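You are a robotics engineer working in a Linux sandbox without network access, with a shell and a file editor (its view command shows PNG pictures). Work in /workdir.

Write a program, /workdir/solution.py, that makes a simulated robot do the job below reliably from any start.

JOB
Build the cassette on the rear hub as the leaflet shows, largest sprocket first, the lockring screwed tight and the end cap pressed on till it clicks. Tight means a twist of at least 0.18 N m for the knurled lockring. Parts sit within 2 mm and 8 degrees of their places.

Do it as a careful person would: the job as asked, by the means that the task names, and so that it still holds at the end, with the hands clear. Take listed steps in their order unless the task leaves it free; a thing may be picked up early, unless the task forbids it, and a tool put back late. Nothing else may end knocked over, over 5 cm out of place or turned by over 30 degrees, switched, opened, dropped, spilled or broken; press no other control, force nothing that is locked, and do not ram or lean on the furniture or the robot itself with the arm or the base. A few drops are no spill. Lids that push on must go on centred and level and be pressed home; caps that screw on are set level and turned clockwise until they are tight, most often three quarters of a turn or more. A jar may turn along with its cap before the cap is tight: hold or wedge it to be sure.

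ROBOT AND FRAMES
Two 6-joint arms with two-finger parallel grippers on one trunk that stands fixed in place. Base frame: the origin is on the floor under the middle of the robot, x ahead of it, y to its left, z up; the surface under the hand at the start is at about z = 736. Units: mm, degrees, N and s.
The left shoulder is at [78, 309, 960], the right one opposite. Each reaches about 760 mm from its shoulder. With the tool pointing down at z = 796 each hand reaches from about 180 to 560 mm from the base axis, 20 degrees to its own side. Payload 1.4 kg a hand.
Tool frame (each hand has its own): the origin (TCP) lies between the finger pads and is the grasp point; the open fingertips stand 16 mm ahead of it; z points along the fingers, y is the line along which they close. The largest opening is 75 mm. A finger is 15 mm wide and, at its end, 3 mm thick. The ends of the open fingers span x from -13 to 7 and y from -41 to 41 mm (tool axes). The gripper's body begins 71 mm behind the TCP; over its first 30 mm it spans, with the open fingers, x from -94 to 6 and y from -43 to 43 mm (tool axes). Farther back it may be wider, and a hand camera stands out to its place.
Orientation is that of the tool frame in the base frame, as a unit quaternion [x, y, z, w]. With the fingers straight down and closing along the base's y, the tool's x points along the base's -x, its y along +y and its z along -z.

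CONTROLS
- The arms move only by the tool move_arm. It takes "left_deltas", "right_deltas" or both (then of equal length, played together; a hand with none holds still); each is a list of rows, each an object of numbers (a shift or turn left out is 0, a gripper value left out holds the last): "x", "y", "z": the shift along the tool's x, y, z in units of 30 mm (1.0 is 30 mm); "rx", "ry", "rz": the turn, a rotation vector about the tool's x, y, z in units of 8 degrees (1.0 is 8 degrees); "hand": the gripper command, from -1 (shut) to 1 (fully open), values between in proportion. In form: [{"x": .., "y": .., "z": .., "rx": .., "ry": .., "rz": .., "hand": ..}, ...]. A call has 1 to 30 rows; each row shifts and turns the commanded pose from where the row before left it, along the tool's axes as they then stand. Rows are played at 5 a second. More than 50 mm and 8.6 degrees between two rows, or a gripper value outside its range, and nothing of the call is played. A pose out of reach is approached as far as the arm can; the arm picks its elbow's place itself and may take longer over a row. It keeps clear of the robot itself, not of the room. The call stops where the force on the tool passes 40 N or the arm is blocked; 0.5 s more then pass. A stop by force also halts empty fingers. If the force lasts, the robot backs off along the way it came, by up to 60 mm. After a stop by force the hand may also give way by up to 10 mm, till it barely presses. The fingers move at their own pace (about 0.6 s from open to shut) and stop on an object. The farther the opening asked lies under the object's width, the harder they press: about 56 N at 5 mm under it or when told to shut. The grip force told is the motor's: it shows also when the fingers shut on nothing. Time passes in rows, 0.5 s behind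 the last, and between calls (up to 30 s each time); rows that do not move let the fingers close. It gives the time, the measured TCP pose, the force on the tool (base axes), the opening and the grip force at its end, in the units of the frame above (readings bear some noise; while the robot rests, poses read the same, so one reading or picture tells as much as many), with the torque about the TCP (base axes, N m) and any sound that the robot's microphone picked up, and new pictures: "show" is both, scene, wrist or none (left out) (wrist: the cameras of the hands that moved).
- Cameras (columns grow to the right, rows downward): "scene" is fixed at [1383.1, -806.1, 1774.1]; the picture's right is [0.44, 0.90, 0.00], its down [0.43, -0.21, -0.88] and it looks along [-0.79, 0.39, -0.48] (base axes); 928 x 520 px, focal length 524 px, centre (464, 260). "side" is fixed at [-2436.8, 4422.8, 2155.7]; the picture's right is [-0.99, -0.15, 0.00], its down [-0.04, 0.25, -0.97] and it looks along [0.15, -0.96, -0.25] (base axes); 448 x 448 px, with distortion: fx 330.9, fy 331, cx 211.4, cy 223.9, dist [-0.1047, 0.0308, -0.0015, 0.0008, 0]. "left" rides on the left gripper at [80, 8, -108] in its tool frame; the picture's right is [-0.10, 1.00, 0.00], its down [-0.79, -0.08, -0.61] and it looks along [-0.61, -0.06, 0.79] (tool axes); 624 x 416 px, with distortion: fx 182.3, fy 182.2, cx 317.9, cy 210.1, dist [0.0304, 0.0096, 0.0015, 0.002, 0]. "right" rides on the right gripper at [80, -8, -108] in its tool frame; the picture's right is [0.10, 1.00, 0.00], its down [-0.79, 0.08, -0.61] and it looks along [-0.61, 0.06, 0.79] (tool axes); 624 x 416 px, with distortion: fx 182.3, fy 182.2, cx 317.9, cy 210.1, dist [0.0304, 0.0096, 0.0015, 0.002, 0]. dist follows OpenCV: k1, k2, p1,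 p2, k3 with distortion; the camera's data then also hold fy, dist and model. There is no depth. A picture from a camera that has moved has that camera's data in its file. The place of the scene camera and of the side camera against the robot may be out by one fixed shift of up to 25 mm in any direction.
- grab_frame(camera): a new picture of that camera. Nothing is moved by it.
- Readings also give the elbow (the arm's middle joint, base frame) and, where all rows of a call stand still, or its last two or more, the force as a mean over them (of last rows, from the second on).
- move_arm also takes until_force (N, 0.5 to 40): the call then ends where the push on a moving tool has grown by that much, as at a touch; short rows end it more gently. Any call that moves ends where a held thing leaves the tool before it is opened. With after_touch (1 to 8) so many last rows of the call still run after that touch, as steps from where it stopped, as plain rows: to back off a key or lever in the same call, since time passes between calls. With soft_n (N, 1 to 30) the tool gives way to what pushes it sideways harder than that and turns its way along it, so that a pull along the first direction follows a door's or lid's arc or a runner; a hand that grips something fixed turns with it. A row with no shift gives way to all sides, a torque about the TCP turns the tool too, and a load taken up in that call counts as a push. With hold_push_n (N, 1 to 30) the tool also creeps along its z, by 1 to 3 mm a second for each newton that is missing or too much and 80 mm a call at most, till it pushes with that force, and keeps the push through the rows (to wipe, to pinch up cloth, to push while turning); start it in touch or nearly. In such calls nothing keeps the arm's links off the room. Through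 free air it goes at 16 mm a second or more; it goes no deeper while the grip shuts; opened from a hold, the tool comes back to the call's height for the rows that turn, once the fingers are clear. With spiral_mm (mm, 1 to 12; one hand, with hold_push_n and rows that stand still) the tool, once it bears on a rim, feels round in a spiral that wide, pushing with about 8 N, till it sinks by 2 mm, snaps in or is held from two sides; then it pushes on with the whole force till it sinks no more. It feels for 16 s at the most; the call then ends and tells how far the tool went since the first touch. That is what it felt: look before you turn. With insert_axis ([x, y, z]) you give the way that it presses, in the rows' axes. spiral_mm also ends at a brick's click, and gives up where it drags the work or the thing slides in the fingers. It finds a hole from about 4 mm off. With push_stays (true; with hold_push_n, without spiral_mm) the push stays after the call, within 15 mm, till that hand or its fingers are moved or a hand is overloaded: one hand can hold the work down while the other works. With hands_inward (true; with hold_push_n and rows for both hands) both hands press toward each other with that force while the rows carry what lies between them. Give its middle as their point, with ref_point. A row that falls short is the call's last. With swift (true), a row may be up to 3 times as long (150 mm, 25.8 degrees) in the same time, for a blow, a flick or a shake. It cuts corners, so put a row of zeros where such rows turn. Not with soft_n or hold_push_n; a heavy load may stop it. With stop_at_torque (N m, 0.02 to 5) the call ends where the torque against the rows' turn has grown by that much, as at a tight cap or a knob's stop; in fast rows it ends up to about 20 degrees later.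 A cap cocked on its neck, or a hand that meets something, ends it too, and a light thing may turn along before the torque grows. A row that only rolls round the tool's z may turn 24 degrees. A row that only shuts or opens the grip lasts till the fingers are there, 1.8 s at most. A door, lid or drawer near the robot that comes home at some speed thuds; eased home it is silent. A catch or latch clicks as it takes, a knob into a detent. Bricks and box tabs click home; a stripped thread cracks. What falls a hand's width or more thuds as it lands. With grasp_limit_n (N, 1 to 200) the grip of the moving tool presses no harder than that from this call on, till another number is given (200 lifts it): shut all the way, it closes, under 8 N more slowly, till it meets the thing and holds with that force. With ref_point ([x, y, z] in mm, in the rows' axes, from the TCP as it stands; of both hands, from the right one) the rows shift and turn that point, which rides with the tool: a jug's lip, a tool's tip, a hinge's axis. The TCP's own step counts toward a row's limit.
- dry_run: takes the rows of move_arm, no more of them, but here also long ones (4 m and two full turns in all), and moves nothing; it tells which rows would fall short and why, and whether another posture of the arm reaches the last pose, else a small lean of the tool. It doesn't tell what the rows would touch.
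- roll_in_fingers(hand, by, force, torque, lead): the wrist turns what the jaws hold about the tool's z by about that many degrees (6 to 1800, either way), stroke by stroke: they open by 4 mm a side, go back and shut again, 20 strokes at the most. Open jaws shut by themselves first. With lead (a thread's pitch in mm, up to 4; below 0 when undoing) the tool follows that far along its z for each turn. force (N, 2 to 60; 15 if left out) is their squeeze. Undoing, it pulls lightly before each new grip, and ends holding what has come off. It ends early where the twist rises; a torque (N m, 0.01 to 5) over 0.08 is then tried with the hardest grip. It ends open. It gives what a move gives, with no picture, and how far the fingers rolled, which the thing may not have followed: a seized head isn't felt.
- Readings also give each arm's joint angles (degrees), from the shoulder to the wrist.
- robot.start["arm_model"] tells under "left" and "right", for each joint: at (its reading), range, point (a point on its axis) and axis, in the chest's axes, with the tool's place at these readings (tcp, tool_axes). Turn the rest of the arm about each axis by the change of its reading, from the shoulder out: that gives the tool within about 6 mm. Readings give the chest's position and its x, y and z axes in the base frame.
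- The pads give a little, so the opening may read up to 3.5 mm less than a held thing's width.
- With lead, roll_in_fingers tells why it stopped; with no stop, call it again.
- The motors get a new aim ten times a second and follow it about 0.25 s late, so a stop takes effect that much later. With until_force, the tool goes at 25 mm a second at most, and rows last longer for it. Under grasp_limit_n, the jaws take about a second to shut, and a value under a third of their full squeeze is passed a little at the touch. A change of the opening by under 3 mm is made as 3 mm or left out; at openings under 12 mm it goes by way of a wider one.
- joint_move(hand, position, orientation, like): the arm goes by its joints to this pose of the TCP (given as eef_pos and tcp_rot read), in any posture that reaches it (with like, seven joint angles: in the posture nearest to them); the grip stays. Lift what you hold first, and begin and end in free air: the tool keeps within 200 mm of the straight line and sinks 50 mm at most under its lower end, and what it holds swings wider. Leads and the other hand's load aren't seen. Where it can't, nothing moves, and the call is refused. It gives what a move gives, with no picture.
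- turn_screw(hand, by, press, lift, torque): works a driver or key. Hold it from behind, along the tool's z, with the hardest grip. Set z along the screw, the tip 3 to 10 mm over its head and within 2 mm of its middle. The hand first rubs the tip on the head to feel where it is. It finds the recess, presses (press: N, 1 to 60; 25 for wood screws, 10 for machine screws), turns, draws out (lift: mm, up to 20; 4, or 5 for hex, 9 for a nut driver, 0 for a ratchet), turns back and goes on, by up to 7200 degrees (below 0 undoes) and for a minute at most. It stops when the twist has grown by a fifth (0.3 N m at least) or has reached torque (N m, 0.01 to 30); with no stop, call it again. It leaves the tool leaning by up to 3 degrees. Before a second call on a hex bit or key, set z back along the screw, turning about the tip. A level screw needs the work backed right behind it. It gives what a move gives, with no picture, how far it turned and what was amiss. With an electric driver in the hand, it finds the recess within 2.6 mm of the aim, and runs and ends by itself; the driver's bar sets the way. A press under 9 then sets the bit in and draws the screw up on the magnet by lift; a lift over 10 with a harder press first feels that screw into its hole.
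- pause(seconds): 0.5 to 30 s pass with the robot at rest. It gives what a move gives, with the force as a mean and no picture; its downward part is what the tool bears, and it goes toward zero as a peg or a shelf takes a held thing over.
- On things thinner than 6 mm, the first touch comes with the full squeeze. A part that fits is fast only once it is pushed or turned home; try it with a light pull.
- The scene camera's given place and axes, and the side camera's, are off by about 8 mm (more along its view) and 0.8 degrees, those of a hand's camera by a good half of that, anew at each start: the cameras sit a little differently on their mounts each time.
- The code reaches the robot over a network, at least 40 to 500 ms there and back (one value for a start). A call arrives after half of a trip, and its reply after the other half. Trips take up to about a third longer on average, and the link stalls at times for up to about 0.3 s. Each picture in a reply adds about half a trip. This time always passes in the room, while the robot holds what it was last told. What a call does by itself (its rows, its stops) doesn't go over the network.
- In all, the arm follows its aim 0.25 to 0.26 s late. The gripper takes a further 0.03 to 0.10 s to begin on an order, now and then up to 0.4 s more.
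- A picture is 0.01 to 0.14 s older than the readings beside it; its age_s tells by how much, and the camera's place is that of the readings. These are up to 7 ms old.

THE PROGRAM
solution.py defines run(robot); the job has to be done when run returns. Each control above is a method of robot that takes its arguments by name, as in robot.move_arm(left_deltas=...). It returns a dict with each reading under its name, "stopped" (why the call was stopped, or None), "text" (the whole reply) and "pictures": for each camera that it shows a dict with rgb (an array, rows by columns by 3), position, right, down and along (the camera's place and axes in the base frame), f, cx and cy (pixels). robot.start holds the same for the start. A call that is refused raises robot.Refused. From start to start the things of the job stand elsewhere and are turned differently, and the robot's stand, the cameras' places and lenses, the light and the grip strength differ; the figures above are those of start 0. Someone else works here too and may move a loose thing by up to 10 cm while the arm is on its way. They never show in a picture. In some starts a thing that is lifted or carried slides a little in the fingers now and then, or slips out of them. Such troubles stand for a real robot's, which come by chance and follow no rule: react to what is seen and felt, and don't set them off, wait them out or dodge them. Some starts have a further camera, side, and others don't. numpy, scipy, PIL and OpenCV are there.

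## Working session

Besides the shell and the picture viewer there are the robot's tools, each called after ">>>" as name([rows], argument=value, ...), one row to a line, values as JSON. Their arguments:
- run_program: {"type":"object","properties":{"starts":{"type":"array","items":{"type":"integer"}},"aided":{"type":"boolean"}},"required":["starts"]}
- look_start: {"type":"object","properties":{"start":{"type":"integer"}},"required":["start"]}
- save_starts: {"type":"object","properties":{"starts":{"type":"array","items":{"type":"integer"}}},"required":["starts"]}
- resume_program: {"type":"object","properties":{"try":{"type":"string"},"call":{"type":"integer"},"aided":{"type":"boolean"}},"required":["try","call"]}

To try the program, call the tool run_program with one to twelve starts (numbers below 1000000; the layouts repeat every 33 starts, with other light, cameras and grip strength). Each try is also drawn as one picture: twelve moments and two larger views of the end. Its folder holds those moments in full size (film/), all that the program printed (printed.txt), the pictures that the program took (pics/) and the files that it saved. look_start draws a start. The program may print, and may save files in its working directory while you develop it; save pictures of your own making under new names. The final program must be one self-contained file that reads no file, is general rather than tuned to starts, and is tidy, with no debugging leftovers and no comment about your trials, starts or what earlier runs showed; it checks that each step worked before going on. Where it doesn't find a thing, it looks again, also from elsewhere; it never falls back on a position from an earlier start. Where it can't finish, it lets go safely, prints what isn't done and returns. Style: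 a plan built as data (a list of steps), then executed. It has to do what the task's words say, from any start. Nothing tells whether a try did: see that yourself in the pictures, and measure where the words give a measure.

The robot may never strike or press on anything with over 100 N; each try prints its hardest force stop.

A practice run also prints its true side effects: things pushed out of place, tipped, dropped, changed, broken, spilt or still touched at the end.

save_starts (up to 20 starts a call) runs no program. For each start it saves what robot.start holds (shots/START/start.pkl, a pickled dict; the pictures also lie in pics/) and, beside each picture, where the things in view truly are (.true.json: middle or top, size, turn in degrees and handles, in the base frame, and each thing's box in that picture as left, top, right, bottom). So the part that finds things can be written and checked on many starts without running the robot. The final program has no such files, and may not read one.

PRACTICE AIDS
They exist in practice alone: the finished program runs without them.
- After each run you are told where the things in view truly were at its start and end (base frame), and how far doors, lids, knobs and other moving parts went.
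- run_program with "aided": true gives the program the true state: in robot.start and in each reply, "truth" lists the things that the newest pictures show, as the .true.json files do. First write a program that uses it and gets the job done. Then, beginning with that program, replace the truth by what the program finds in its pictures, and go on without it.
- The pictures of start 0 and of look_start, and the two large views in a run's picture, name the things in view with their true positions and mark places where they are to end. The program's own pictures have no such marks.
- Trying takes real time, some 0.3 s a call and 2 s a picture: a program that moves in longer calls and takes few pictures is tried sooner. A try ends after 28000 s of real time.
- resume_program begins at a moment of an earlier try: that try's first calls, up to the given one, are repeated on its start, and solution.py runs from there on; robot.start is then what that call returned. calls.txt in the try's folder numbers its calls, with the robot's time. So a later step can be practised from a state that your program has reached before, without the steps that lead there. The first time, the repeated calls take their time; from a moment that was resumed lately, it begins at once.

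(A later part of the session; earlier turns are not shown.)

>>> run_program(starts=[46,61,63,48,39,42,7,18,23,25,26,57], aided=true)

```text
start 46: the program ran to its end; ended at 440 s after 435 calls; force stops 0; side effects: none; picture: runs/018_start46/film.png
truly, at the start (base frame, mm): thick spacer middle [477.0, -301.0, 764.0], turned -95.0 degrees; seventeen tooth sprocket middle [621.0, 174.0, 762.0], turned -64.0 degrees; thin spacer middle [389.0, -213.0, 763.0], turned -95.0 degrees; sixteen tooth sprocket middle [430.0, 190.0, 762.0], turned -87.0 degrees; thin spacer middle [383.0, -292.0, 763.0], turned -95.0 degrees; fifteen tooth sprocket middle [518.0, 92.0, 762.0], turned -110.0 degrees; thin spacer middle [376.0, -372.0, 763.0], turned -95.0 degrees; fourteen tooth sprocket middle [414.0, 11.0, 762.0], turned -133.0 degrees; thin spacer middle [470.0, -380.0, 763.0], turned -95.0 degrees; thirteen tooth sprocket middle [605.0, -6.0, 762.0], turned -156.0 degrees; thin spacer middle [565.0, -389.0, 763.0], turned -95.0 degrees; twelve tooth sprocket middle [525.0, 182.0, 762.0], turned -179.0 degrees; thin spacer middle [572.0, -309.0, 763.0], turned -95.0 degrees; eleven tooth sprocket middle [422.0, 101.0, 762.0], turned 158.0 degrees; knurled lockring middle [484.0, -221.0, 764.0], turned -5.0 degrees
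truly, at the end (base frame, mm): seventeen tooth sprocket middle [504.0, -107.0, 863.0], turned -95.0 degrees; sixteen tooth sprocket middle [504.0, -107.0, 867.0], turned -95.0 degrees; thin spacer middle [383.0, -292.0, 763.0], turned -95.0 degrees; fifteen tooth sprocket middle [504.0, -107.0, 872.0], turned -155.0 degrees; fourteen tooth sprocket middle [504.0, -108.0, 877.0], turned -156.0 degrees; thin spacer middle [470.0, -380.0, 763.0], turned -95.0 degrees; thirteen tooth sprocket middle [506.0, 6.0, 750.0], turned -157.0 degrees; thin spacer middle [504.0, -108.0, 875.0], turned -58.0 degrees; twelve tooth sprocket middle [525.0, 182.0, 762.0], turned -179.0 degrees; thin spacer middle [504.0, -107.0, 880.0], turned -67.0 degrees; eleven tooth sprocket middle [422.0, 101.0, 762.0], turned 158.0 degrees; knurled lockring middle [484.0, -221.0, 764.0], turned -5.0 degrees; axle end cap middle [579.0, -229.0, 764.0], turned -5.0 degrees; freehub stand middle [504.0, -107.0, 831.0], turned -95.0 degrees; cassette kit board middle [494.0, -107.0, 761.0], turned -95.0 degrees; folded blue t-shirt middle [637.0, -588.0, 789.0], turned -95.0 degrees

start 61: the program ran to its end; ended at 538 s after 592 calls; force stops 0; side effects: cassette spacer1 is still touched; cassette sprocket12 is still touched; picture: runs/018_start61/film.png
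truly, at the start (base frame, mm): thick spacer middle [460.0, -274.0, 773.0], turned -94.0 degrees; seventeen tooth sprocket middle [598.0, 202.0, 772.0], turned -63.0 degrees; thin spacer middle [371.0, -187.0, 773.0], turned -94.0 degrees; sixteen tooth sprocket middle [407.0, 216.0, 772.0], turned -86.0 degrees; thin spacer middle [365.0, -267.0, 773.0], turned -94.0 degrees; fifteen tooth sprocket middle [496.0, 120.0, 772.0], turned -109.0 degrees; thin spacer middle [359.0, -347.0, 773.0], turned -94.0 degrees; fourteen tooth sprocket middle [393.0, 37.0, 772.0], turned -132.0 degrees; thin spacer middle [454.0, -354.0, 773.0], turned -94.0 degrees; thirteen tooth sprocket middle [584.0, 23.0, 772.0], turned -155.0 degrees; thin spacer middle [549.0, -361.0, 773.0], turned -94.0 degrees; twelve tooth sprocket middle [502.0, 209.0, 772.0], turned -178.0 degrees; thin spacer middle [555.0, -281.0, 773.0], turned -94.0 degrees; eleven tooth sprocket middle [400.0, 127.0, 772.0], turned 159.0 degrees; knurled lockring middle [466.0, -194.0, 774.0], turned -4.0 degrees; axle end cap middle [561.0, -201.0, 774.0], turned -4.0 degrees
truly, at the end (base frame, mm): seventeen tooth sprocket middle [484.0, -80.0, 872.0], turned -94.0 degrees; sixteen tooth sprocket middle [484.0, -80.0, 877.0], turned -94.0 degrees; thin spacer middle [485.0, -80.0, 902.0], turned -78.0 degrees; fifteen tooth sprocket middle [484.0, -80.0, 882.0], turned -154.0 degrees; fourteen tooth sprocket middle [485.0, -80.0, 887.0], turned -154.0 degrees; thin spacer middle [484.0, -80.0, 894.0], turned -62.0 degrees; thirteen tooth sprocket middle [485.0, -80.0, 892.0], turned -155.0 degrees; thin spacer middle [484.0, -80.0, 884.0], turned -62.0 degrees; twelve tooth sprocket middle [485.0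, -80.0, 897.0], turned 147.0 degrees; thin spacer middle [484.0, -80.0, 889.0], turned -73.0 degrees; eleven tooth sprocket middle [400.0, 127.0, 772.0], turned 159.0 degrees; knurled lockring middle [466.0, -194.0, 774.0], turned -4.0 degrees; axle end cap middle [561.0, -201.0, 774.0], turned -4.0 degrees; freehub stand middle [485.0, -80.0, 841.0], turned -94.0 degrees; cassette kit board middle [475.0, -79.0, 771.0], turned -94.0 degrees; cassette leaflet middle [793.0, -41.0, 880.0], turned -96.0 degrees

start 63: the program ran to its end; ended at 749 s after 736 calls; force stops 0; side effects: none; picture: runs/018_start63/film.png
truly, at the start (base frame, mm): thick spacer middle [489.0, -262.0, 767.0], turned -93.0 degrees; seventeen tooth sprocket middle [617.0, 217.0, 766.0], turned -62.0 degrees; thin spacer middle [399.0, -177.0, 767.0], turned -93.0 degrees; sixteen tooth sprocket middle [425.0, 227.0, 766.0], turned -85.0 degrees; thin spacer middle [394.0, -257.0, 767.0], turned -93.0 degrees; fifteen tooth sprocket middle [516.0, 132.0, 766.0], turned -108.0 degrees; thin spacer middle [390.0, -337.0, 767.0], turned -93.0 degrees; fourteen tooth sprocket middle [416.0, 47.0, 766.0], turned -131.0 degrees; thin spacer middle [485.0, -342.0, 767.0], turned -93.0 degrees; thirteen tooth sprocket middle [607.0, 37.0, 766.0], turned -154.0 degrees; thin spacer middle [580.0, -347.0, 767.0], turned -93.0 degrees; twelve tooth sprocket middle [521.0, 222.0, 766.0], turned -177.0 degrees; thin spacer middle [584.0, -267.0, 767.0], turned -93.0 degrees; eleven tooth sprocket middle [420.0, 137.0, 766.0], turned 160.0 degrees; knurled lockring middle [493.0, -182.0, 767.0], turned -3.0 degrees; axle end cap middle [588.0, -187.0, 768.0], turned -3.0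 degrees
truly, at the end (base frame, mm): seventeen tooth sprocket middle [508.0, -68.0, 866.0], turned -95.0 degrees; sixteen tooth sprocket middle [508.0, -68.0, 871.0], turned -95.0 degrees; thin spacer middle [508.0, -68.0, 894.0], turned -74.0 degrees; fifteen tooth sprocket middle [508.0, -68.0, 876.0], turned -155.0 degrees; fourteen tooth sprocket middle [508.0, -69.0, 881.0], turned -155.0 degrees; thin spacer middle [508.0, -68.0, 889.0], turned -65.0 degrees; thirteen tooth sprocket middle [508.0, -68.0, 886.0], turned -155.0 degrees; twelve tooth sprocket middle [508.0, -68.0, 891.0], turned 144.0 degrees; eleven tooth sprocket middle [508.0, -68.0, 896.0], turned 143.0 degrees; knurled lockring middle [508.0, -68.0, 898.0], turned -28.0 degrees; axle end cap middle [508.0, -68.0, 914.0], turned 8.0 degrees; freehub stand middle [508.0, -68.0, 834.0], turned -95.0 degrees; cassette kit board middle [500.0, -67.0, 765.0], turned -93.0 degrees; cassette leaflet middle [785.0, -129.0, 874.0], turned -93.0 degrees; folded blue t-shirt middle [658.0, -544.0, 793.0], turned -93.0 degrees; folded blue t-shirt middle [660.0, -543.0, 772.0], turned -92.0 degrees

start 48: the program ran to its end; ended at 133 s after 144 calls; force stops 0; side effects: cassette thick is still touched; picture: runs/018_start48/film.png
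truly, at the start (base frame, mm): thick spacer middle [506.0, -68.0, 773.0], turned -84.0 degrees; seventeen tooth sprocket middle [557.0, 424.0, 772.0], turned -53.0 degrees; thin spacer middle [403.0, 1.0, 773.0], turned -84.0 degrees; sixteen tooth sprocket middle [366.0, 405.0, 772.0], turned -76.0 degrees; thin spacer middle [411.0, -78.0, 773.0], turned -84.0 degrees; fifteen tooth sprocket middle [471.0, 325.0, 772.0], turned -99.0 degrees; thin spacer middle [420.0, -158.0, 773.0], turned -84.0 degrees; fourteen tooth sprocket middle [385.0, 226.0, 772.0], turned -122.0 degrees; thin spacer middle [514.0, -148.0, 773.0], turned -84.0 degrees; thirteen tooth sprocket middle [576.0, 245.0, 772.0], turned -145.0 degrees; thin spacer middle [609.0, -138.0, 773.0], turned -84.0 degrees; twelve tooth sprocket middle [462.0, 415.0, 772.0], turned -168.0 degrees; thin spacer middle [600.0, -59.0, 773.0], turned -84.0 degrees; eleven tooth sprocket middle [376.0, 315.0, 772.0], turned 169.0 degrees; knurled lockring middle [498.0, 11.0, 773.0], turned 6.0 degrees; axle end cap middle [592.0, 21.0, 774.0], turned 6.0 degrees
truly, at the end (base frame, mm): thick spacer middle [498.0, 129.0, 904.0], turned -73.0 degrees; seventeen tooth sprocket middle [558.0, 425.0, 772.0], turned -53.0 degrees; sixteen tooth sprocket middle [367.0, 405.0, 772.0], turned -76.0 degrees; fifteen tooth sprocket middle [471.0, 325.0, 772.0], turned -99.0 degrees; fourteen tooth sprocket middle [385.0, 226.0, 772.0], turned -122.0 degrees; thirteen tooth sprocket middle [576.0, 245.0, 772.0], turned -145.0 degrees; thin spacer middle [609.0, -138.0, 773.0], turned -84.0 degrees; twelve tooth sprocket middle [462.0, 415.0, 772.0], turned -168.0 degrees; eleven tooth sprocket middle [376.0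, 315.0, 772.0], turned 169.0 degrees; knurled lockring middle [498.0, 11.0, 773.0], turned 6.0 degrees; axle end cap middle [592.0, 21.0, 774.0], turned 6.0 degrees; freehub stand middle [496.0, 127.0, 840.0], turned -84.0 degrees; cassette kit board middle [486.0, 126.0, 771.0], turned -84.0 degrees; cassette leaflet middle [795.0, 202.0, 880.0], turned -96.0 degrees; blue t-shirt middle [626.0, 641.0, 778.0], its own corners (two of the hem, then the upper outer ends) [[549.0, 626.0, 748.0], [620.0, 643.0, 748.0], [687.0, 545.0, 748.0], [565.0, 710.0, 748.0]], the middle of its top edge [713.0, 625.0, 752.0], 20% lying open

start 39: the program ran to its end; ended at 180 s after 176 calls; force stops 0; side effects: none; picture: runs/018_start39/film.png
truly, at the start (base frame, mm): thick spacer middle [382.0, -51.0, 758.0], turned -84.0 degrees; seventeen tooth sprocket middle [434.0, 442.0, 757.0], turned -53.0 degrees; thin spacer middle [279.0, 19.0, 758.0], turned -84.0 degrees; sixteen tooth sprocket middle [243.0, 422.0, 757.0], turned -76.0 degrees; thin spacer middle [288.0, -61.0, 758.0], turned -84.0 degrees; fifteen tooth sprocket middle [348.0, 343.0, 757.0], turned -99.0 degrees; thin spacer middle [296.0, -140.0, 758.0], turned -84.0 degrees; fourteen tooth sprocket middle [261.0, 243.0, 757.0], turned -122.0 degrees; thin spacer middle [390.0, -131.0, 758.0], turned -84.0 degrees; thirteen tooth sprocket middle [452.0, 263.0, 757.0], turned -145.0 degrees; thin spacer middle [485.0, -121.0, 758.0], turned -84.0 degrees; twelve tooth sprocket middle [338.0, 432.0, 757.0], turned -168.0 degrees; thin spacer middle [477.0, -41.0, 758.0], turned -84.0 degrees; eleven tooth sprocket middle [252.0, 333.0, 757.0], turned 169.0 degrees; knurled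 lockring middle [374.0, 29.0, 759.0], turned 6.0 degrees; axle end cap middle [468.0, 38.0, 759.0], turned 6.0 degrees
truly, at the end (base frame, mm): seventeen tooth sprocket middle [372.0, 144.0, 857.0], turned -84.0 degrees; thin spacer middle [372.0, 144.0, 860.0], turned -86.0 degrees; sixteen tooth sprocket middle [242.0, 421.0, 757.0], turned -86.0 degrees; fifteen tooth sprocket middle [348.0, 343.0, 757.0], turned -99.0 degrees; fourteen tooth sprocket middle [261.0, 243.0, 757.0], turned -122.0 degrees; thin spacer middle [390.0, -131.0, 758.0], turned -84.0 degrees; thirteen tooth sprocket middle [452.0, 263.0, 757.0], turned -145.0 degrees; thin spacer middle [485.0, -121.0, 758.0], turned -84.0 degrees; twelve tooth sprocket middle [338.0, 432.0, 757.0], turned -168.0 degrees; thin spacer middle [477.0, -41.0, 758.0], turned -84.0 degrees; eleven tooth sprocket middle [252.0, 333.0, 757.0], turned 169.0 degrees; knurled lockring middle [374.0, 29.0, 759.0], turned 6.0 degrees; axle end cap middle [468.0, 38.0, 759.0], turned 6.0 degrees; freehub stand middle [372.0, 144.0, 826.0], turned -84.0 degrees; cassette kit board middle [362.0, 143.0, 756.0], turned -84.0 degrees; cassette leaflet middle [683.0, 154.0, 865.0], turned -78.0 degrees

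start 42: the program ran to its end; ended at 775 s after 765 calls; force stops 0; side effects: none; picture: runs/018_start42/film.png
truly, at the start (base frame, mm): thick spacer middle [491.0, -102.0, 775.0], turned -84.0 degrees; seventeen tooth sprocket middle [544.0, 390.0, 774.0], turned -53.0 degrees; thin spacer middle [388.0, -32.0, 774.0], turned -84.0 degrees; sixteen tooth sprocket middle [353.0, 371.0, 774.0], turned -76.0 degrees; thin spacer middle [396.0, -112.0, 774.0], turned -84.0 degrees; fifteen tooth sprocket middle [457.0, 291.0, 774.0], turned -99.0 degrees; thin spacer middle [404.0, -191.0, 774.0], turned -84.0 degrees; fourteen tooth sprocket middle [371.0, 192.0, 774.0], turned -122.0 degrees; thin spacer middle [499.0, -182.0, 774.0], turned -84.0 degrees; thirteen tooth sprocket middle [562.0, 211.0, 774.0], turned -145.0 degrees; thin spacer middle [593.0, -172.0, 774.0], turned -84.0 degrees; twelve tooth sprocket middle [448.0, 381.0, 774.0], turned -168.0 degrees; eleven tooth sprocket middle [362.0, 282.0, 774.0], turned 169.0 degrees; knurled lockring middle [483.0, -23.0, 775.0], turned 6.0 degrees; axle end cap middle [577.0, -13.0, 775.0], turned 6.0 degrees; freehub stand middle [481.0, 93.0, 842.0], turned -84.0 degrees
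truly, at the end (base frame, mm): seventeen tooth sprocket middle [482.0, 92.0, 874.0], turned -86.0 degrees; sixteen tooth sprocket middle [483.0, 92.0, 879.0], turned -146.0 degrees; thin spacer middle [483.0, 92.0, 901.0], turned -69.0 degrees; fifteen tooth sprocket middle [483.0, 92.0, 884.0], turned -146.0 degrees; fourteen tooth sprocket middle [483.0, 92.0, 889.0], turned -146.0 degrees; thin spacer middle [483.0, 92.0, 896.0], turned -59.0 degrees; thirteen tooth sprocket middle [483.0, 92.0, 894.0], turned -146.0 degrees; twelve tooth sprocket middle [482.0, 92.0, 899.0], turned 154.0 degrees; eleven tooth sprocket middle [483.0, 92.0, 904.0], turned 152.0 degrees; knurled lockring middle [483.0, 92.0, 906.0], turned -18.0 degrees; axle end cap middle [483.0, 92.0, 921.0], turned 21.0 degrees; freehub stand middle [483.0, 92.0, 842.0], turned -86.0 degrees; cassette kit board middle [471.0, 92.0, 772.0], turned -84.0 degrees; cassette leaflet middle [749.0, 143.0, 881.0], turned -87.0 degrees; folded blue t-shirt middle [701.0, -355.0, 801.0], turned -84.0 degrees; folded blue t-shirt middle [702.0, -354.0, 779.0], turned -83.0 degrees

start 7: the program ran to its end; ended at 844 s after 693 calls; force stops 0; side effects: none; picture: runs/018_start7/film.png
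truly, at the start (base frame, mm): thick spacer middle [406.0, -121.0, 771.0], turned -87.0 degrees; seventeen tooth sprocket middle [485.0, 368.0, 769.0], turned -56.0 degrees; thin spacer middle [308.0, -46.0, 770.0], turned -87.0 degrees; sixteen tooth sprocket middle [294.0, 359.0, 769.0], turned -79.0 degrees; thin spacer middle [311.0, -126.0, 770.0], turned -87.0 degrees; fifteen tooth sprocket middle [394.0, 273.0, 769.0], turned -102.0 degrees; thin spacer middle [315.0, -206.0, 770.0], turned -87.0 degrees; fourteen tooth sprocket middle [302.0, 179.0, 769.0], turned -125.0 degrees; thin spacer middle [410.0, -201.0, 770.0], turned -87.0 degrees; thirteen tooth sprocket middle [494.0, 188.0, 769.0], turned -148.0 degrees; thin spacer middle [505.0, -197.0, 770.0], turned -87.0 degrees; twelve tooth sprocket middle [390.0, 363.0, 769.0], turned -171.0 degrees; thin spacer middle [501.0, -117.0, 770.0], turned -87.0 degrees; eleven tooth sprocket middle [298.0, 269.0, 769.0], turned 166.0 degrees; knurled lockring middle [403.0, -41.0, 771.0], turned 3.0 degrees; axle end cap middle [497.0, -37.0, 771.0], turned 3.0 degrees
truly, at the end (base frame, mm): seventeen tooth sprocket middle [407.0, 74.0, 870.0], turned -87.0 degrees; sixteen tooth sprocket middle [407.0, 74.0, 875.0], turned -147.0 degrees; thin spacer middle [407.0, 74.0, 897.0], turned -74.0 degrees; fifteen tooth sprocket middle [407.0, 74.0, 880.0], turned -147.0 degrees; fourteen tooth sprocket middle [407.0, 74.0, 885.0], turned -148.0 degrees; thin spacer middle [407.0, 74.0, 892.0], turned -54.0 degrees; thirteen tooth sprocket middle [407.0, 74.0, 890.0], turned -148.0 degrees; twelve tooth sprocket middle [407.0, 74.0, 895.0], turned 152.0 degrees; eleven tooth sprocket middle [407.0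, 74.0, 899.0], turned 151.0 degrees; knurled lockring middle [407.0, 74.0, 902.0], turned -10.0 degrees; axle end cap middle [407.0, 74.0, 917.0], turned 16.0 degrees; freehub stand middle [407.0, 74.0, 838.0], turned -87.0 degrees; cassette kit board middle [397.0, 73.0, 768.0], turned -87.0 degrees; cassette leaflet middle [709.0, 177.0, 877.0], turned -97.0 degrees; folded blue t-shirt middle [603.0, -385.0, 796.0], turned -87.0 degrees; folded blue t-shirt middle [604.0, -384.0, 775.0], turned -86.0 degrees

start 18: the program ran to its end; ended at 830 s after 805 calls; force stops 0; side effects: none; picture: runs/018_start18/film.png
truly, at the start (base frame, mm): thick spacer middle [459.0, -163.0, 776.0], turned -96.0 degrees; seventeen tooth sprocket middle [611.0, 309.0, 775.0], turned -65.0 degrees; thin spacer middle [373.0, -74.0, 775.0], turned -96.0 degrees; sixteen tooth sprocket middle [420.0, 329.0, 775.0], turned -88.0 degrees; thin spacer middle [364.0, -153.0, 775.0], turned -96.0 degrees; fifteen tooth sprocket middle [506.0, 229.0, 775.0], turned -111.0 degrees; thin spacer middle [356.0, -233.0, 775.0], turned -96.0 degrees; fourteen tooth sprocket middle [401.0, 149.0, 775.0], turned -134.0 degrees; thin spacer middle [451.0, -243.0, 775.0], turned -96.0 degrees; thirteen tooth sprocket middle [592.0, 130.0, 775.0], turned -157.0 degrees; thin spacer middle [545.0, -253.0, 775.0], turned -96.0 degrees; twelve tooth sprocket middle [515.0, 319.0, 775.0], turned -180.0 degrees; thin spacer middle [553.0, -173.0, 775.0], turned -96.0 degrees; eleven tooth sprocket middle [410.0, 239.0, 775.0], turned 157.0 degrees; knurled lockring middle [467.0, -84.0, 776.0], turned -6.0 degrees; axle end cap middle [562.0, -94.0, 776.0], turned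 -6.0 degrees
truly, at the end (base frame, mm): seventeen tooth sprocket middle [489.0, 30.0, 875.0], turned -96.0 degrees; sixteen tooth sprocket middle [489.0, 30.0, 880.0], turned -96.0 degrees; thin spacer middle [489.0, 30.0, 902.0], turned -83.0 degrees; fifteen tooth sprocket middle [489.0, 30.0, 885.0], turned -156.0 degrees; fourteen tooth sprocket middle [489.0, 30.0, 890.0], turned -156.0 degrees; thin spacer middle [489.0, 30.0, 897.0], turned -62.0 degrees; thirteen tooth sprocket middle [489.0, 30.0, 895.0], turned -156.0 degrees; twelve tooth sprocket middle [489.0, 30.0, 900.0], turned 144.0 degrees; eleven tooth sprocket middle [489.0, 30.0, 905.0], turned 142.0 degrees; knurled lockring middle [489.0, 30.0, 907.0], turned -19.0 degrees; axle end cap middle [489.0, 30.0, 922.0], turned 8.0 degrees; freehub stand middle [489.0, 30.0, 843.0], turned -96.0 degrees; cassette kit board middle [479.0, 31.0, 773.0], turned -96.0 degrees; cassette leaflet middle [792.0, 24.0, 882.0], turned -109.0 degrees; folded blue t-shirt middle [614.0, -453.0, 802.0], turned -96.0 degrees; folded blue t-shirt middle [615.0, -453.0, 780.0], turned -95.0 degrees

start 23: the program ran to its end; ended at 600 s after 532 calls; force stops 0; side effects: cassette spacer1 is still touched; picture: runs/018_start23/film.png
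truly, at the start (base frame, mm): thick spacer middle [413.0, -123.0, 768.0], turned -86.0 degrees; seventeen tooth sprocket middle [483.0, 368.0, 766.0], turned -55.0 degrees; thin spacer middle [313.0, -49.0, 767.0], turned -86.0 degrees; sixteen tooth sprocket middle [291.0, 355.0, 766.0], turned -78.0 degrees; thin spacer middle [318.0, -129.0, 767.0], turned -86.0 degrees; fifteen tooth sprocket middle [393.0, 272.0, 766.0], turned -101.0 degrees; thin spacer middle [323.0, -209.0, 767.0], turned -86.0 degrees; fourteen tooth sprocket middle [303.0, 176.0, 766.0], turned -124.0 degrees; thin spacer middle [418.0, -203.0, 767.0], turned -86.0 degrees; thirteen tooth sprocket middle [494.0, 188.0, 766.0], turned -147.0 degrees; thin spacer middle [513.0, -196.0, 767.0], turned -86.0 degrees; twelve tooth sprocket middle [387.0, 361.0, 766.0], turned -170.0 degrees; thin spacer middle [508.0, -117.0, 767.0], turned -86.0 degrees; eleven tooth sprocket middle [297.0, 265.0, 766.0], turned 167.0 degrees; knurled lockring middle [408.0, -43.0, 768.0], turned 4.0 degrees; axle end cap middle [502.0, -37.0, 768.0], turned 4.0 degrees
truly, at the end (base frame, mm): seventeen tooth sprocket middle [410.0, 73.0, 867.0], turned -87.0 degrees; sixteen tooth sprocket middle [410.0, 72.0, 871.0], turned -146.0 degrees; thin spacer middle [410.0, 72.0, 898.0], turned -80.0 degrees; fifteen tooth sprocket middle [410.0, 72.0, 876.0], turned -146.0 degrees; fourteen tooth sprocket middle [410.0, 73.0, 881.0], turned -146.0 degrees; thin spacer middle [410.0, 72.0, 888.0], turned -53.0 degrees; thirteen tooth sprocket middle [410.0, 73.0, 886.0], turned -147.0 degrees; thin spacer middle [410.0, 72.0, 879.0], turned -53.0 degrees; twelve tooth sprocket middle [410.0, 72.0, 891.0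], turned 153.0 degrees; thin spacer middle [410.0, 72.0, 883.0], turned -63.0 degrees; eleven tooth sprocket middle [297.0, 265.0, 766.0], turned 167.0 degrees; knurled lockring middle [408.0, -43.0, 768.0], turned 4.0 degrees; axle end cap middle [502.0, -37.0, 768.0], turned 4.0 degrees; freehub stand middle [410.0, 72.0, 835.0], turned -86.0 degrees; cassette kit board middle [400.0, 72.0, 765.0], turned -86.0 degrees; cassette leaflet middle [714.0, 180.0, 874.0], turned -85.0 degrees

start 25: the program ran to its end; ended at 1113 s after 760 calls; force stops 0; side effects: none; picture: runs/018_start25/film.png
truly, at the start (base frame, mm): thick spacer middle [474.0, -190.0, 759.0], turned -93.0 degrees; seventeen tooth sprocket middle [598.0, 290.0, 758.0], turned -62.0 degrees; thin spacer middle [382.0, -105.0, 759.0], turned -93.0 degrees; sixteen tooth sprocket middle [406.0, 299.0, 758.0], turned -85.0 degrees; thin spacer middle [379.0, -185.0, 759.0], turned -93.0 degrees; fifteen tooth sprocket middle [498.0, 205.0, 758.0], turned -108.0 degrees; thin spacer middle [375.0, -265.0, 759.0], turned -93.0 degrees; fourteen tooth sprocket middle [398.0, 119.0, 758.0], turned -131.0 degrees; thin spacer middle [470.0, -269.0, 759.0], turned -93.0 degrees; thirteen tooth sprocket middle [590.0, 110.0, 758.0], turned -154.0 degrees; thin spacer middle [565.0, -274.0, 759.0], turned -93.0 degrees; twelve tooth sprocket middle [502.0, 295.0, 758.0], turned -177.0 degrees; thin spacer middle [569.0, -194.0, 759.0], turned -93.0 degrees; eleven tooth sprocket middle [402.0, 209.0, 758.0], turned 160.0 degrees; knurled lockring middle [477.0, -110.0, 759.0], turned -3.0 degrees; axle end cap middle [572.0, -114.0, 760.0], turned -3.0 degrees
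truly, at the end (base frame, mm): seventeen tooth sprocket middle [493.0, 5.0, 858.0], turned -96.0 degrees; sixteen tooth sprocket middle [493.0, 5.0, 863.0], turned -95.0 degrees; thin spacer middle [493.0, 5.0, 885.0], turned -79.0 degrees; fifteen tooth sprocket middle [493.0, 5.0, 868.0], turned -155.0 degrees; fourteen tooth sprocket middle [492.0, 5.0, 873.0], turned -156.0 degrees; thin spacer middle [493.0, 5.0, 880.0], turned -68.0 degrees; thirteen tooth sprocket middle [492.0, 5.0, 877.0], turned -155.0 degrees; twelve tooth sprocket middle [492.0, 5.0, 882.0], turned 144.0 degrees; eleven tooth sprocket middle [493.0, 5.0, 887.0], turned 143.0 degrees; knurled lockring middle [493.0, 5.0, 890.0], turned -12.0 degrees; axle end cap middle [493.0, 5.0, 906.0], turned 15.0 degrees; freehub stand middle [493.0, 5.0, 826.0], turned -95.0 degrees; cassette kit board middle [483.0, 5.0, 757.0], turned -93.0 degrees; cassette leaflet middle [810.0, -62.0, 866.0], turned -105.0 degrees; folded blue t-shirt middle [645.0, -470.0, 785.0], turned -93.0 degrees; folded blue t-shirt middle [646.0, -470.0, 764.0], turned -91.0 degrees

start 26: the program ran to its end; ended at 348 s after 328 calls; force stops 0; side effects: none; picture: runs/018_start26/film.png
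truly, at the start (base frame, mm): thick spacer middle [400.0, -112.0, 758.0], turned -85.0 degrees; seventeen tooth sprocket middle [462.0, 379.0, 757.0], turned -54.0 degrees; thin spacer middle [299.0, -40.0, 758.0], turned -85.0 degrees; sixteen tooth sprocket middle [271.0, 364.0, 757.0], turned -77.0 degrees; thin spacer middle [305.0, -120.0, 758.0], turned -85.0 degrees; fifteen tooth sprocket middle [374.0, 282.0, 757.0], turned -100.0 degrees; thin spacer middle [312.0, -200.0, 758.0], turned -85.0 degrees; fourteen tooth sprocket middle [286.0, 184.0, 757.0], turned -123.0 degrees; thin spacer middle [406.0, -192.0, 758.0], turned -85.0 degrees; thirteen tooth sprocket middle [477.0, 200.0, 757.0], turned -146.0 degrees; thin spacer middle [501.0, -185.0, 758.0], turned -85.0 degrees; twelve tooth sprocket middle [367.0, 371.0, 757.0], turned -169.0 degrees; thin spacer middle [495.0, -105.0, 758.0], turned -85.0 degrees; eleven tooth sprocket middle [278.0, 274.0, 757.0], turned 168.0 degrees; knurled lockring middle [393.0, -33.0, 759.0], turned 5.0 degrees; axle end cap middle [488.0, -25.0, 759.0], turned 5.0 degrees
truly, at the end (base frame, mm): thick spacer middle [394.0, 82.0, 854.0], turned -61.0 degrees; seventeen tooth sprocket middle [394.0, 83.0, 857.0], turned -85.0 degrees; sixteen tooth sprocket middle [394.0, 83.0, 862.0], turned -145.0 degrees; thin spacer middle [305.0, -120.0, 758.0], turned -85.0 degrees; fifteen tooth sprocket middle [394.0, 83.0, 867.0], turned -145.0 degrees; fourteen tooth sprocket middle [285.0, 184.0, 757.0], turned -121.0 degrees; thin spacer middle [406.0, -192.0, 758.0], turned -85.0 degrees; thirteen tooth sprocket middle [477.0, 200.0, 757.0], turned -146.0 degrees; thin spacer middle [394.0, 82.0, 869.0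], turned -51.0 degrees; twelve tooth sprocket middle [367.0, 371.0, 757.0], turned -169.0 degrees; thin spacer middle [495.0, -105.0, 758.0], turned -85.0 degrees; eleven tooth sprocket middle [278.0, 274.0, 757.0], turned 168.0 degrees; knurled lockring middle [393.0, -33.0, 759.0], turned 5.0 degrees; axle end cap middle [488.0, -25.0, 759.0], turned 5.0 degrees; freehub stand middle [394.0, 83.0, 825.0], turned -85.0 degrees; cassette kit board middle [384.0, 82.0, 756.0], turned -85.0 degrees

start 57: the program ran to its end; ended at 1145 s after 783 calls; force stops 0; side effects: none; picture: runs/018_start57/film.png
truly, at the start (base frame, mm): thick spacer middle [499.0, -177.0, 767.0], turned -95.0 degrees; seventeen tooth sprocket middle [641.0, 298.0, 766.0], turned -64.0 degrees; thin spacer middle [411.0, -89.0, 767.0], turned -95.0 degrees; sixteen tooth sprocket middle [449.0, 314.0, 766.0], turned -87.0 degrees; thin spacer middle [405.0, -169.0, 767.0], turned -95.0 degrees; fifteen tooth sprocket middle [538.0, 217.0, 766.0], turned -110.0 degrees; thin spacer middle [398.0, -249.0, 767.0], turned -95.0 degrees; fourteen tooth sprocket middle [435.0, 135.0, 766.0], turned -133.0 degrees; thin spacer middle [493.0, -256.0, 767.0], turned -95.0 degrees; thirteen tooth sprocket middle [626.0, 119.0, 766.0], turned -156.0 degrees; thin spacer middle [588.0, -264.0, 767.0], turned -95.0 degrees; twelve tooth sprocket middle [545.0, 306.0, 766.0], turned -179.0 degrees; thin spacer middle [594.0, -184.0, 767.0], turned -95.0 degrees; eleven tooth sprocket middle [442.0, 224.0, 766.0], turned 158.0 degrees; knurled lockring middle [506.0, -97.0, 768.0], turned -5.0 degrees; axle end cap middle [601.0, -105.0, 768.0], turned -5.0 degrees
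truly, at the end (base frame, mm): thick spacer middle [526.0, 17.0, 863.0], turned -76.0 degrees; seventeen tooth sprocket middle [525.0, 17.0, 866.0], turned -95.0 degrees; thin spacer middle [526.0, 17.0, 869.0], turned -96.0 degrees; sixteen tooth sprocket middle [525.0, 17.0, 871.0], turned -96.0 degrees; thin spacer middle [525.0, 17.0, 894.0], turned -86.0 degrees; fifteen tooth sprocket middle [525.0, 17.0, 876.0], turned -155.0 degrees; thin spacer middle [526.0, 17.0, 874.0], turned -65.0 degrees; fourteen tooth sprocket middle [525.0, 17.0, 881.0], turned -155.0 degrees; thin spacer middle [526.0, 17.0, 889.0], turned -66.0 degrees; thirteen tooth sprocket middle [526.0, 17.0, 886.0], turned -155.0 degrees; thin spacer middle [526.0, 17.0, 879.0], turned -66.0 degrees; twelve tooth sprocket middle [525.0, 17.0, 891.0], turned 145.0 degrees; thin spacer middle [526.0, 17.0, 884.0], turned -77.0 degrees; eleven tooth sprocket middle [525.0, 17.0, 896.0], turned 143.0 degrees; knurled lockring middle [525.0, 17.0, 899.0], turned -29.0 degrees; axle end cap middle [525.0, 17.0, 914.0], turned 15.0 degrees
```

```bash
cd /workdir/dev && python st.py 18
```

```text
018_start18 t 830 n 16 min 0.56 0.68 0.61 0.55 dz -0.8 0.2 5 5 4w 6 8w 3 7w 3 3 4 3 5 7w 6 4 3 regrips 13
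      thin spacer 2 (#85,#86) 0.63 0.67 [0.2 -0.5 141.7 -3.5 4.1] -0.00 slip [-0.5 -0.6 -1.3 -0.1 5.6 0.0]
    > twists (0.34,0.36,0.46) 0.04
    > c764 t790 l 1r  p[487.5 29.6 925.3] F[0.1 -0.1 -0.4] g49.3/0  left hand out of reach, approached as far as the arm can: row 1 (row 1: the arm can't ta
    > c799 t823 r 3r  p[485.5 31.9 941.2] F[-0.8 -1.1 14.7] g19.6/55  heard: snap
018_start23 t 600 n 13 min 0.57 0.61 0.59 0.67 dz -1.0 0.2 5 3 3 3 3 3 4 3 3 4 3 3 27wwwwwww regrips 0
      thick spacer (#19,#20) 0.52 0.58 [-0.6 0.4 139.4 -3.5 3.8] -0.00 slip [0.9 0.4 0.9 -0.1 5.1 0.0]
      sprocket 17 (#26,#27) 0.67 0.67 [2.8 -1.4 186.2 2.8 2.1] -0.79 slip [-0.3 0.0 0.2 -0.5 3.4 0.5]
      thin spacer 6 (#160,#161) 0.59 0.63 [1.3 0.6 141.6 -1.9 2.0] -0.00 slip [0.1 0.2 -0.3 0.2 3.1 -0.1]
    > !! Failed('the thin spacer 6 does not go on')
018_start25 t 1112 n 16 min 0.64 0.65 0.63 0.59 dz -0.5 0.1 3 7 4w 3 3 4 4 4 4 6 4 5w 7w 7w 4 4 regrips 13
    > twists (0.22,0.46,0.50) 0.07
    > c754 t1103 r 2r  p[490.7 1.0 916.7] F[-3.6 -0.9 17.6] g19.9/51  heard: snap
018_start26 t 348 n 8 min 0.62 0.66 0.62 0.67 dz -0.7 0.0 5 3 5w 4 3 3 4 0ccc regrips 0
    > c278 t297 l 4r  p[281.3 180.5 773.1] F[2.6 -1.0 -1.0] g70.9/0  left hand out of reach, approached as far as the arm can: row 3 (row 3: the arm would m
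    > !! Failed('the sprocket 14 could not be gripped')
018_start39 t 180 n 4 min 0.3 0.72 0.69 0.69 dz -0.5 -0.0 4 3 6w 0ccc regrips 0
    > c128 t134 l 11r  p[239.3 349.0 945.7] F[0.8 -1.4 1.2] g74.7/0  left hand out of reach, approached as far as the arm can: row 5 (row 5: the arm would m
    > c130 t135 l 8r  p[237.6 348.1 943.0] F[-0.8 -0.3 0.6] g74.7/0  left hand out of reach, approached as far as the arm can: row 1 (row 1: the arm would m
    > c132 t136 l 4r  p[237.7 348.5 942.1] F[-0.7 -0.6 0.9] g74.7/0  left hand out of reach, approached as far as the arm can: row 1 (row 1: the arm would m
    > c133 t136 l 4r  p[238.6 349.0 940.5] F[0.6 -0.3 0.2] g74.7/0  left hand out of reach, approached as far as the arm can: row 1 (row 1: the arm would me
    > c144 t151 l 3r  p[272.9 446.2 775.9] F[0.3 -0.5 -0.3] g75.0/0  left hand out of reach, approached as far as the arm can: row 1 (row 1: the arm would m
    > c145 t152 l 3r  p[272.9 446.1 775.9] F[1.0 -0.1 -0.4] g75.0/0  left hand out of reach, approached as far as the arm can: row 1 (row 1: the arm would m
018_start42 t 775 n 16 min 0.56 0.65 0.63 0.55 dz -1.0 0.3 4 4 3 6 5 3 6 4 3 4 6 3 6 5 6 4 regrips 13
    > twists (0.08,0.27,0.33,0.38,0.43) 0.06
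    > c759 t768 r 3r  p[478.1 87.6 933.0] F[-3.5 -2.9 17.9] g19.8/60  heard: snap
018_start46 t 440 n 10 min 0.51 0.66 0.63 0.65 dz -0.4 0.0 4w 4 5 4 6 5 5w 5 7w 0 regrips 0
      thin spacer 1 (#43,#44) 0.64 0.68 [-0.0 0.1 143.0 -1.7 3.1] -0.00 slip [-0.3 0.4 -0.7 0.2 3.7 -0.1]
      sprocket 16 (#53,#54) 0.70 0.70 [2.3 3.3 183.4 0.4 -0.4] -0.30 slip [-1.6 0.0 2.4 0.0 0.2 0.1]
      thin spacer 4 (#134,#135) 0.61 0.64 [0.9 1.0 146.5 -1.5 2.3] -0.00 slip [-0.6 0.3 -0.1 0.3 2.9 -0.1]
    > c415 t418 l 17r  p[507.3 -4.5 918.8] F[-1.6 0.9 -1.5] g0.0/39 stopped in row 10 (left hand): the held thing left the tool; the commanded pose is now t
    > !! Failed('stopped in row 10 (left hand): the held thing left the tool; the commanded pose is now the measured one')
    > c420 t424 l 7r  p[485.5 22.1 951.6] F[-3.6 1.9 0.8] g0.0/40  left hand out of reach, approached as far as the arm can: row 4 (row 4: the arm can't tak
018_start48 t 133 n 1 min 0.65 0.74 None 0.68 dz 0 0 31wwwwwww regrips 0
      thick spacer (#17,#18) 0.61 0.74 [-1.1 0.6 141.9 -2.0 2.7] -0.00 slip [1.4 0.7 -1.5 -0.0 3.8 0.0]
      thick spacer (#19,#20) 0.68 0.73 [-1.2 0.9 141.4 -3.6 4.9] -0.00 slip [0.2 -0.1 -0.5 0.2 3.0 -0.2]
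      thick spacer (#69,#70) 0.64 0.75 [0.4 2.4 142.5 -0.8 1.8] -0.00 slip [-0.3 0.6 -0.5 0.1 2.9 -0.1]
    > !! Failed('the thick spacer does not go on')
018_start57 t 1145 n 16 min 0.57 0.67 0.59 0.57 dz -0.8 0.1 5 4 4 5w 5 5 4 6 5 3 8ww 3 5w 11www 4 6 regrips 13
      thin spacer 6 (#194,#195) 0.54 0.63 [2.7 -0.2 143.6 -1.0 2.0] -0.00 slip [0.1 0.3 -0.5 -0.1 3.1 0.1]
      thin spacer 6 (#196,#197) 0.57 0.65 [-0.8 -0.5 141.1 -3.6 5.0] -0.00 slip [0.9 -0.0 -1.1 -0.1 3.5 0.0]
    > twists (0.16,0.26,0.33,0.35,0.54,0.49) 0.10
    > c732 t1080 l 1r  p[520.5 16.5 920.5] F[0.4 -0.4 1.1] g49.1/0  left hand out of reach, approached as far as the arm can: row 1 (row 1: the arm can't ta
    > c777 t1136 r 2r  p[525.9 14.7 926.5] F[-3.5 -1.6 12.1] g19.8/55  heard: snap
018_start61 t 538 n 13 min 0.53 0.64 0.63 0.65 dz -0.2 0.1 3 6 3 5 3 6 4 4 4 4 3 3 28wwwwww regrips 0
      thin spacer 1 (#41,#42) 0.60 0.64 [-0.2 0.0 145.0 -0.8 2.4] -0.00 slip [-0.4 0.0 -0.1 -0.3 2.5 0.1]
    > !! Failed('the thin spacer 6 does not go on')
    > c584 t531 l 7r  p[485.9 30.3 953.2] F[-1.7 1.5 -1.6] g20.0/0  left hand out of reach, approached as far as the arm can: row 6 (row 6: joint 4 at its e
018_start63 t 749 n 16 min 0.53 0.63 0.6 0.56 dz -0.7 0.0 3 3 4 6 3 3 5 6 3 3 3 4 3 6 5 3 regrips 13
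      sprocket 13 (#128,#129) 0.65 0.65 [-2.2 0.1 188.4 -0.1 0.0] -0.72 slip [-1.6 -0.2 -1.2 0.5 -0.1 0.1]
    > twists (0.25,0.28,0.35,0.33,0.48,0.59) 0.08
    > c730 t743 r 3r  p[505.8 -66.8 926.4] F[-0.8 -1.1 8.9] g19.8/57  heard: snap
018_start7 t 844 n 16 min 0.52 0.61 0.6 0.54 dz -0.7 0.0 4 4 4w 5w 3 4w 3 4 4 3 5w 5w 3 5 4 4 regrips 13
    > twists (0.21,0.24,0.29,0.39,0.39) 0.07
    > c687 t837 r 2r  p[402.7 69.4 928.8] F[-2.1 -2.9 16.8] g19.8/57  heard: snap
```

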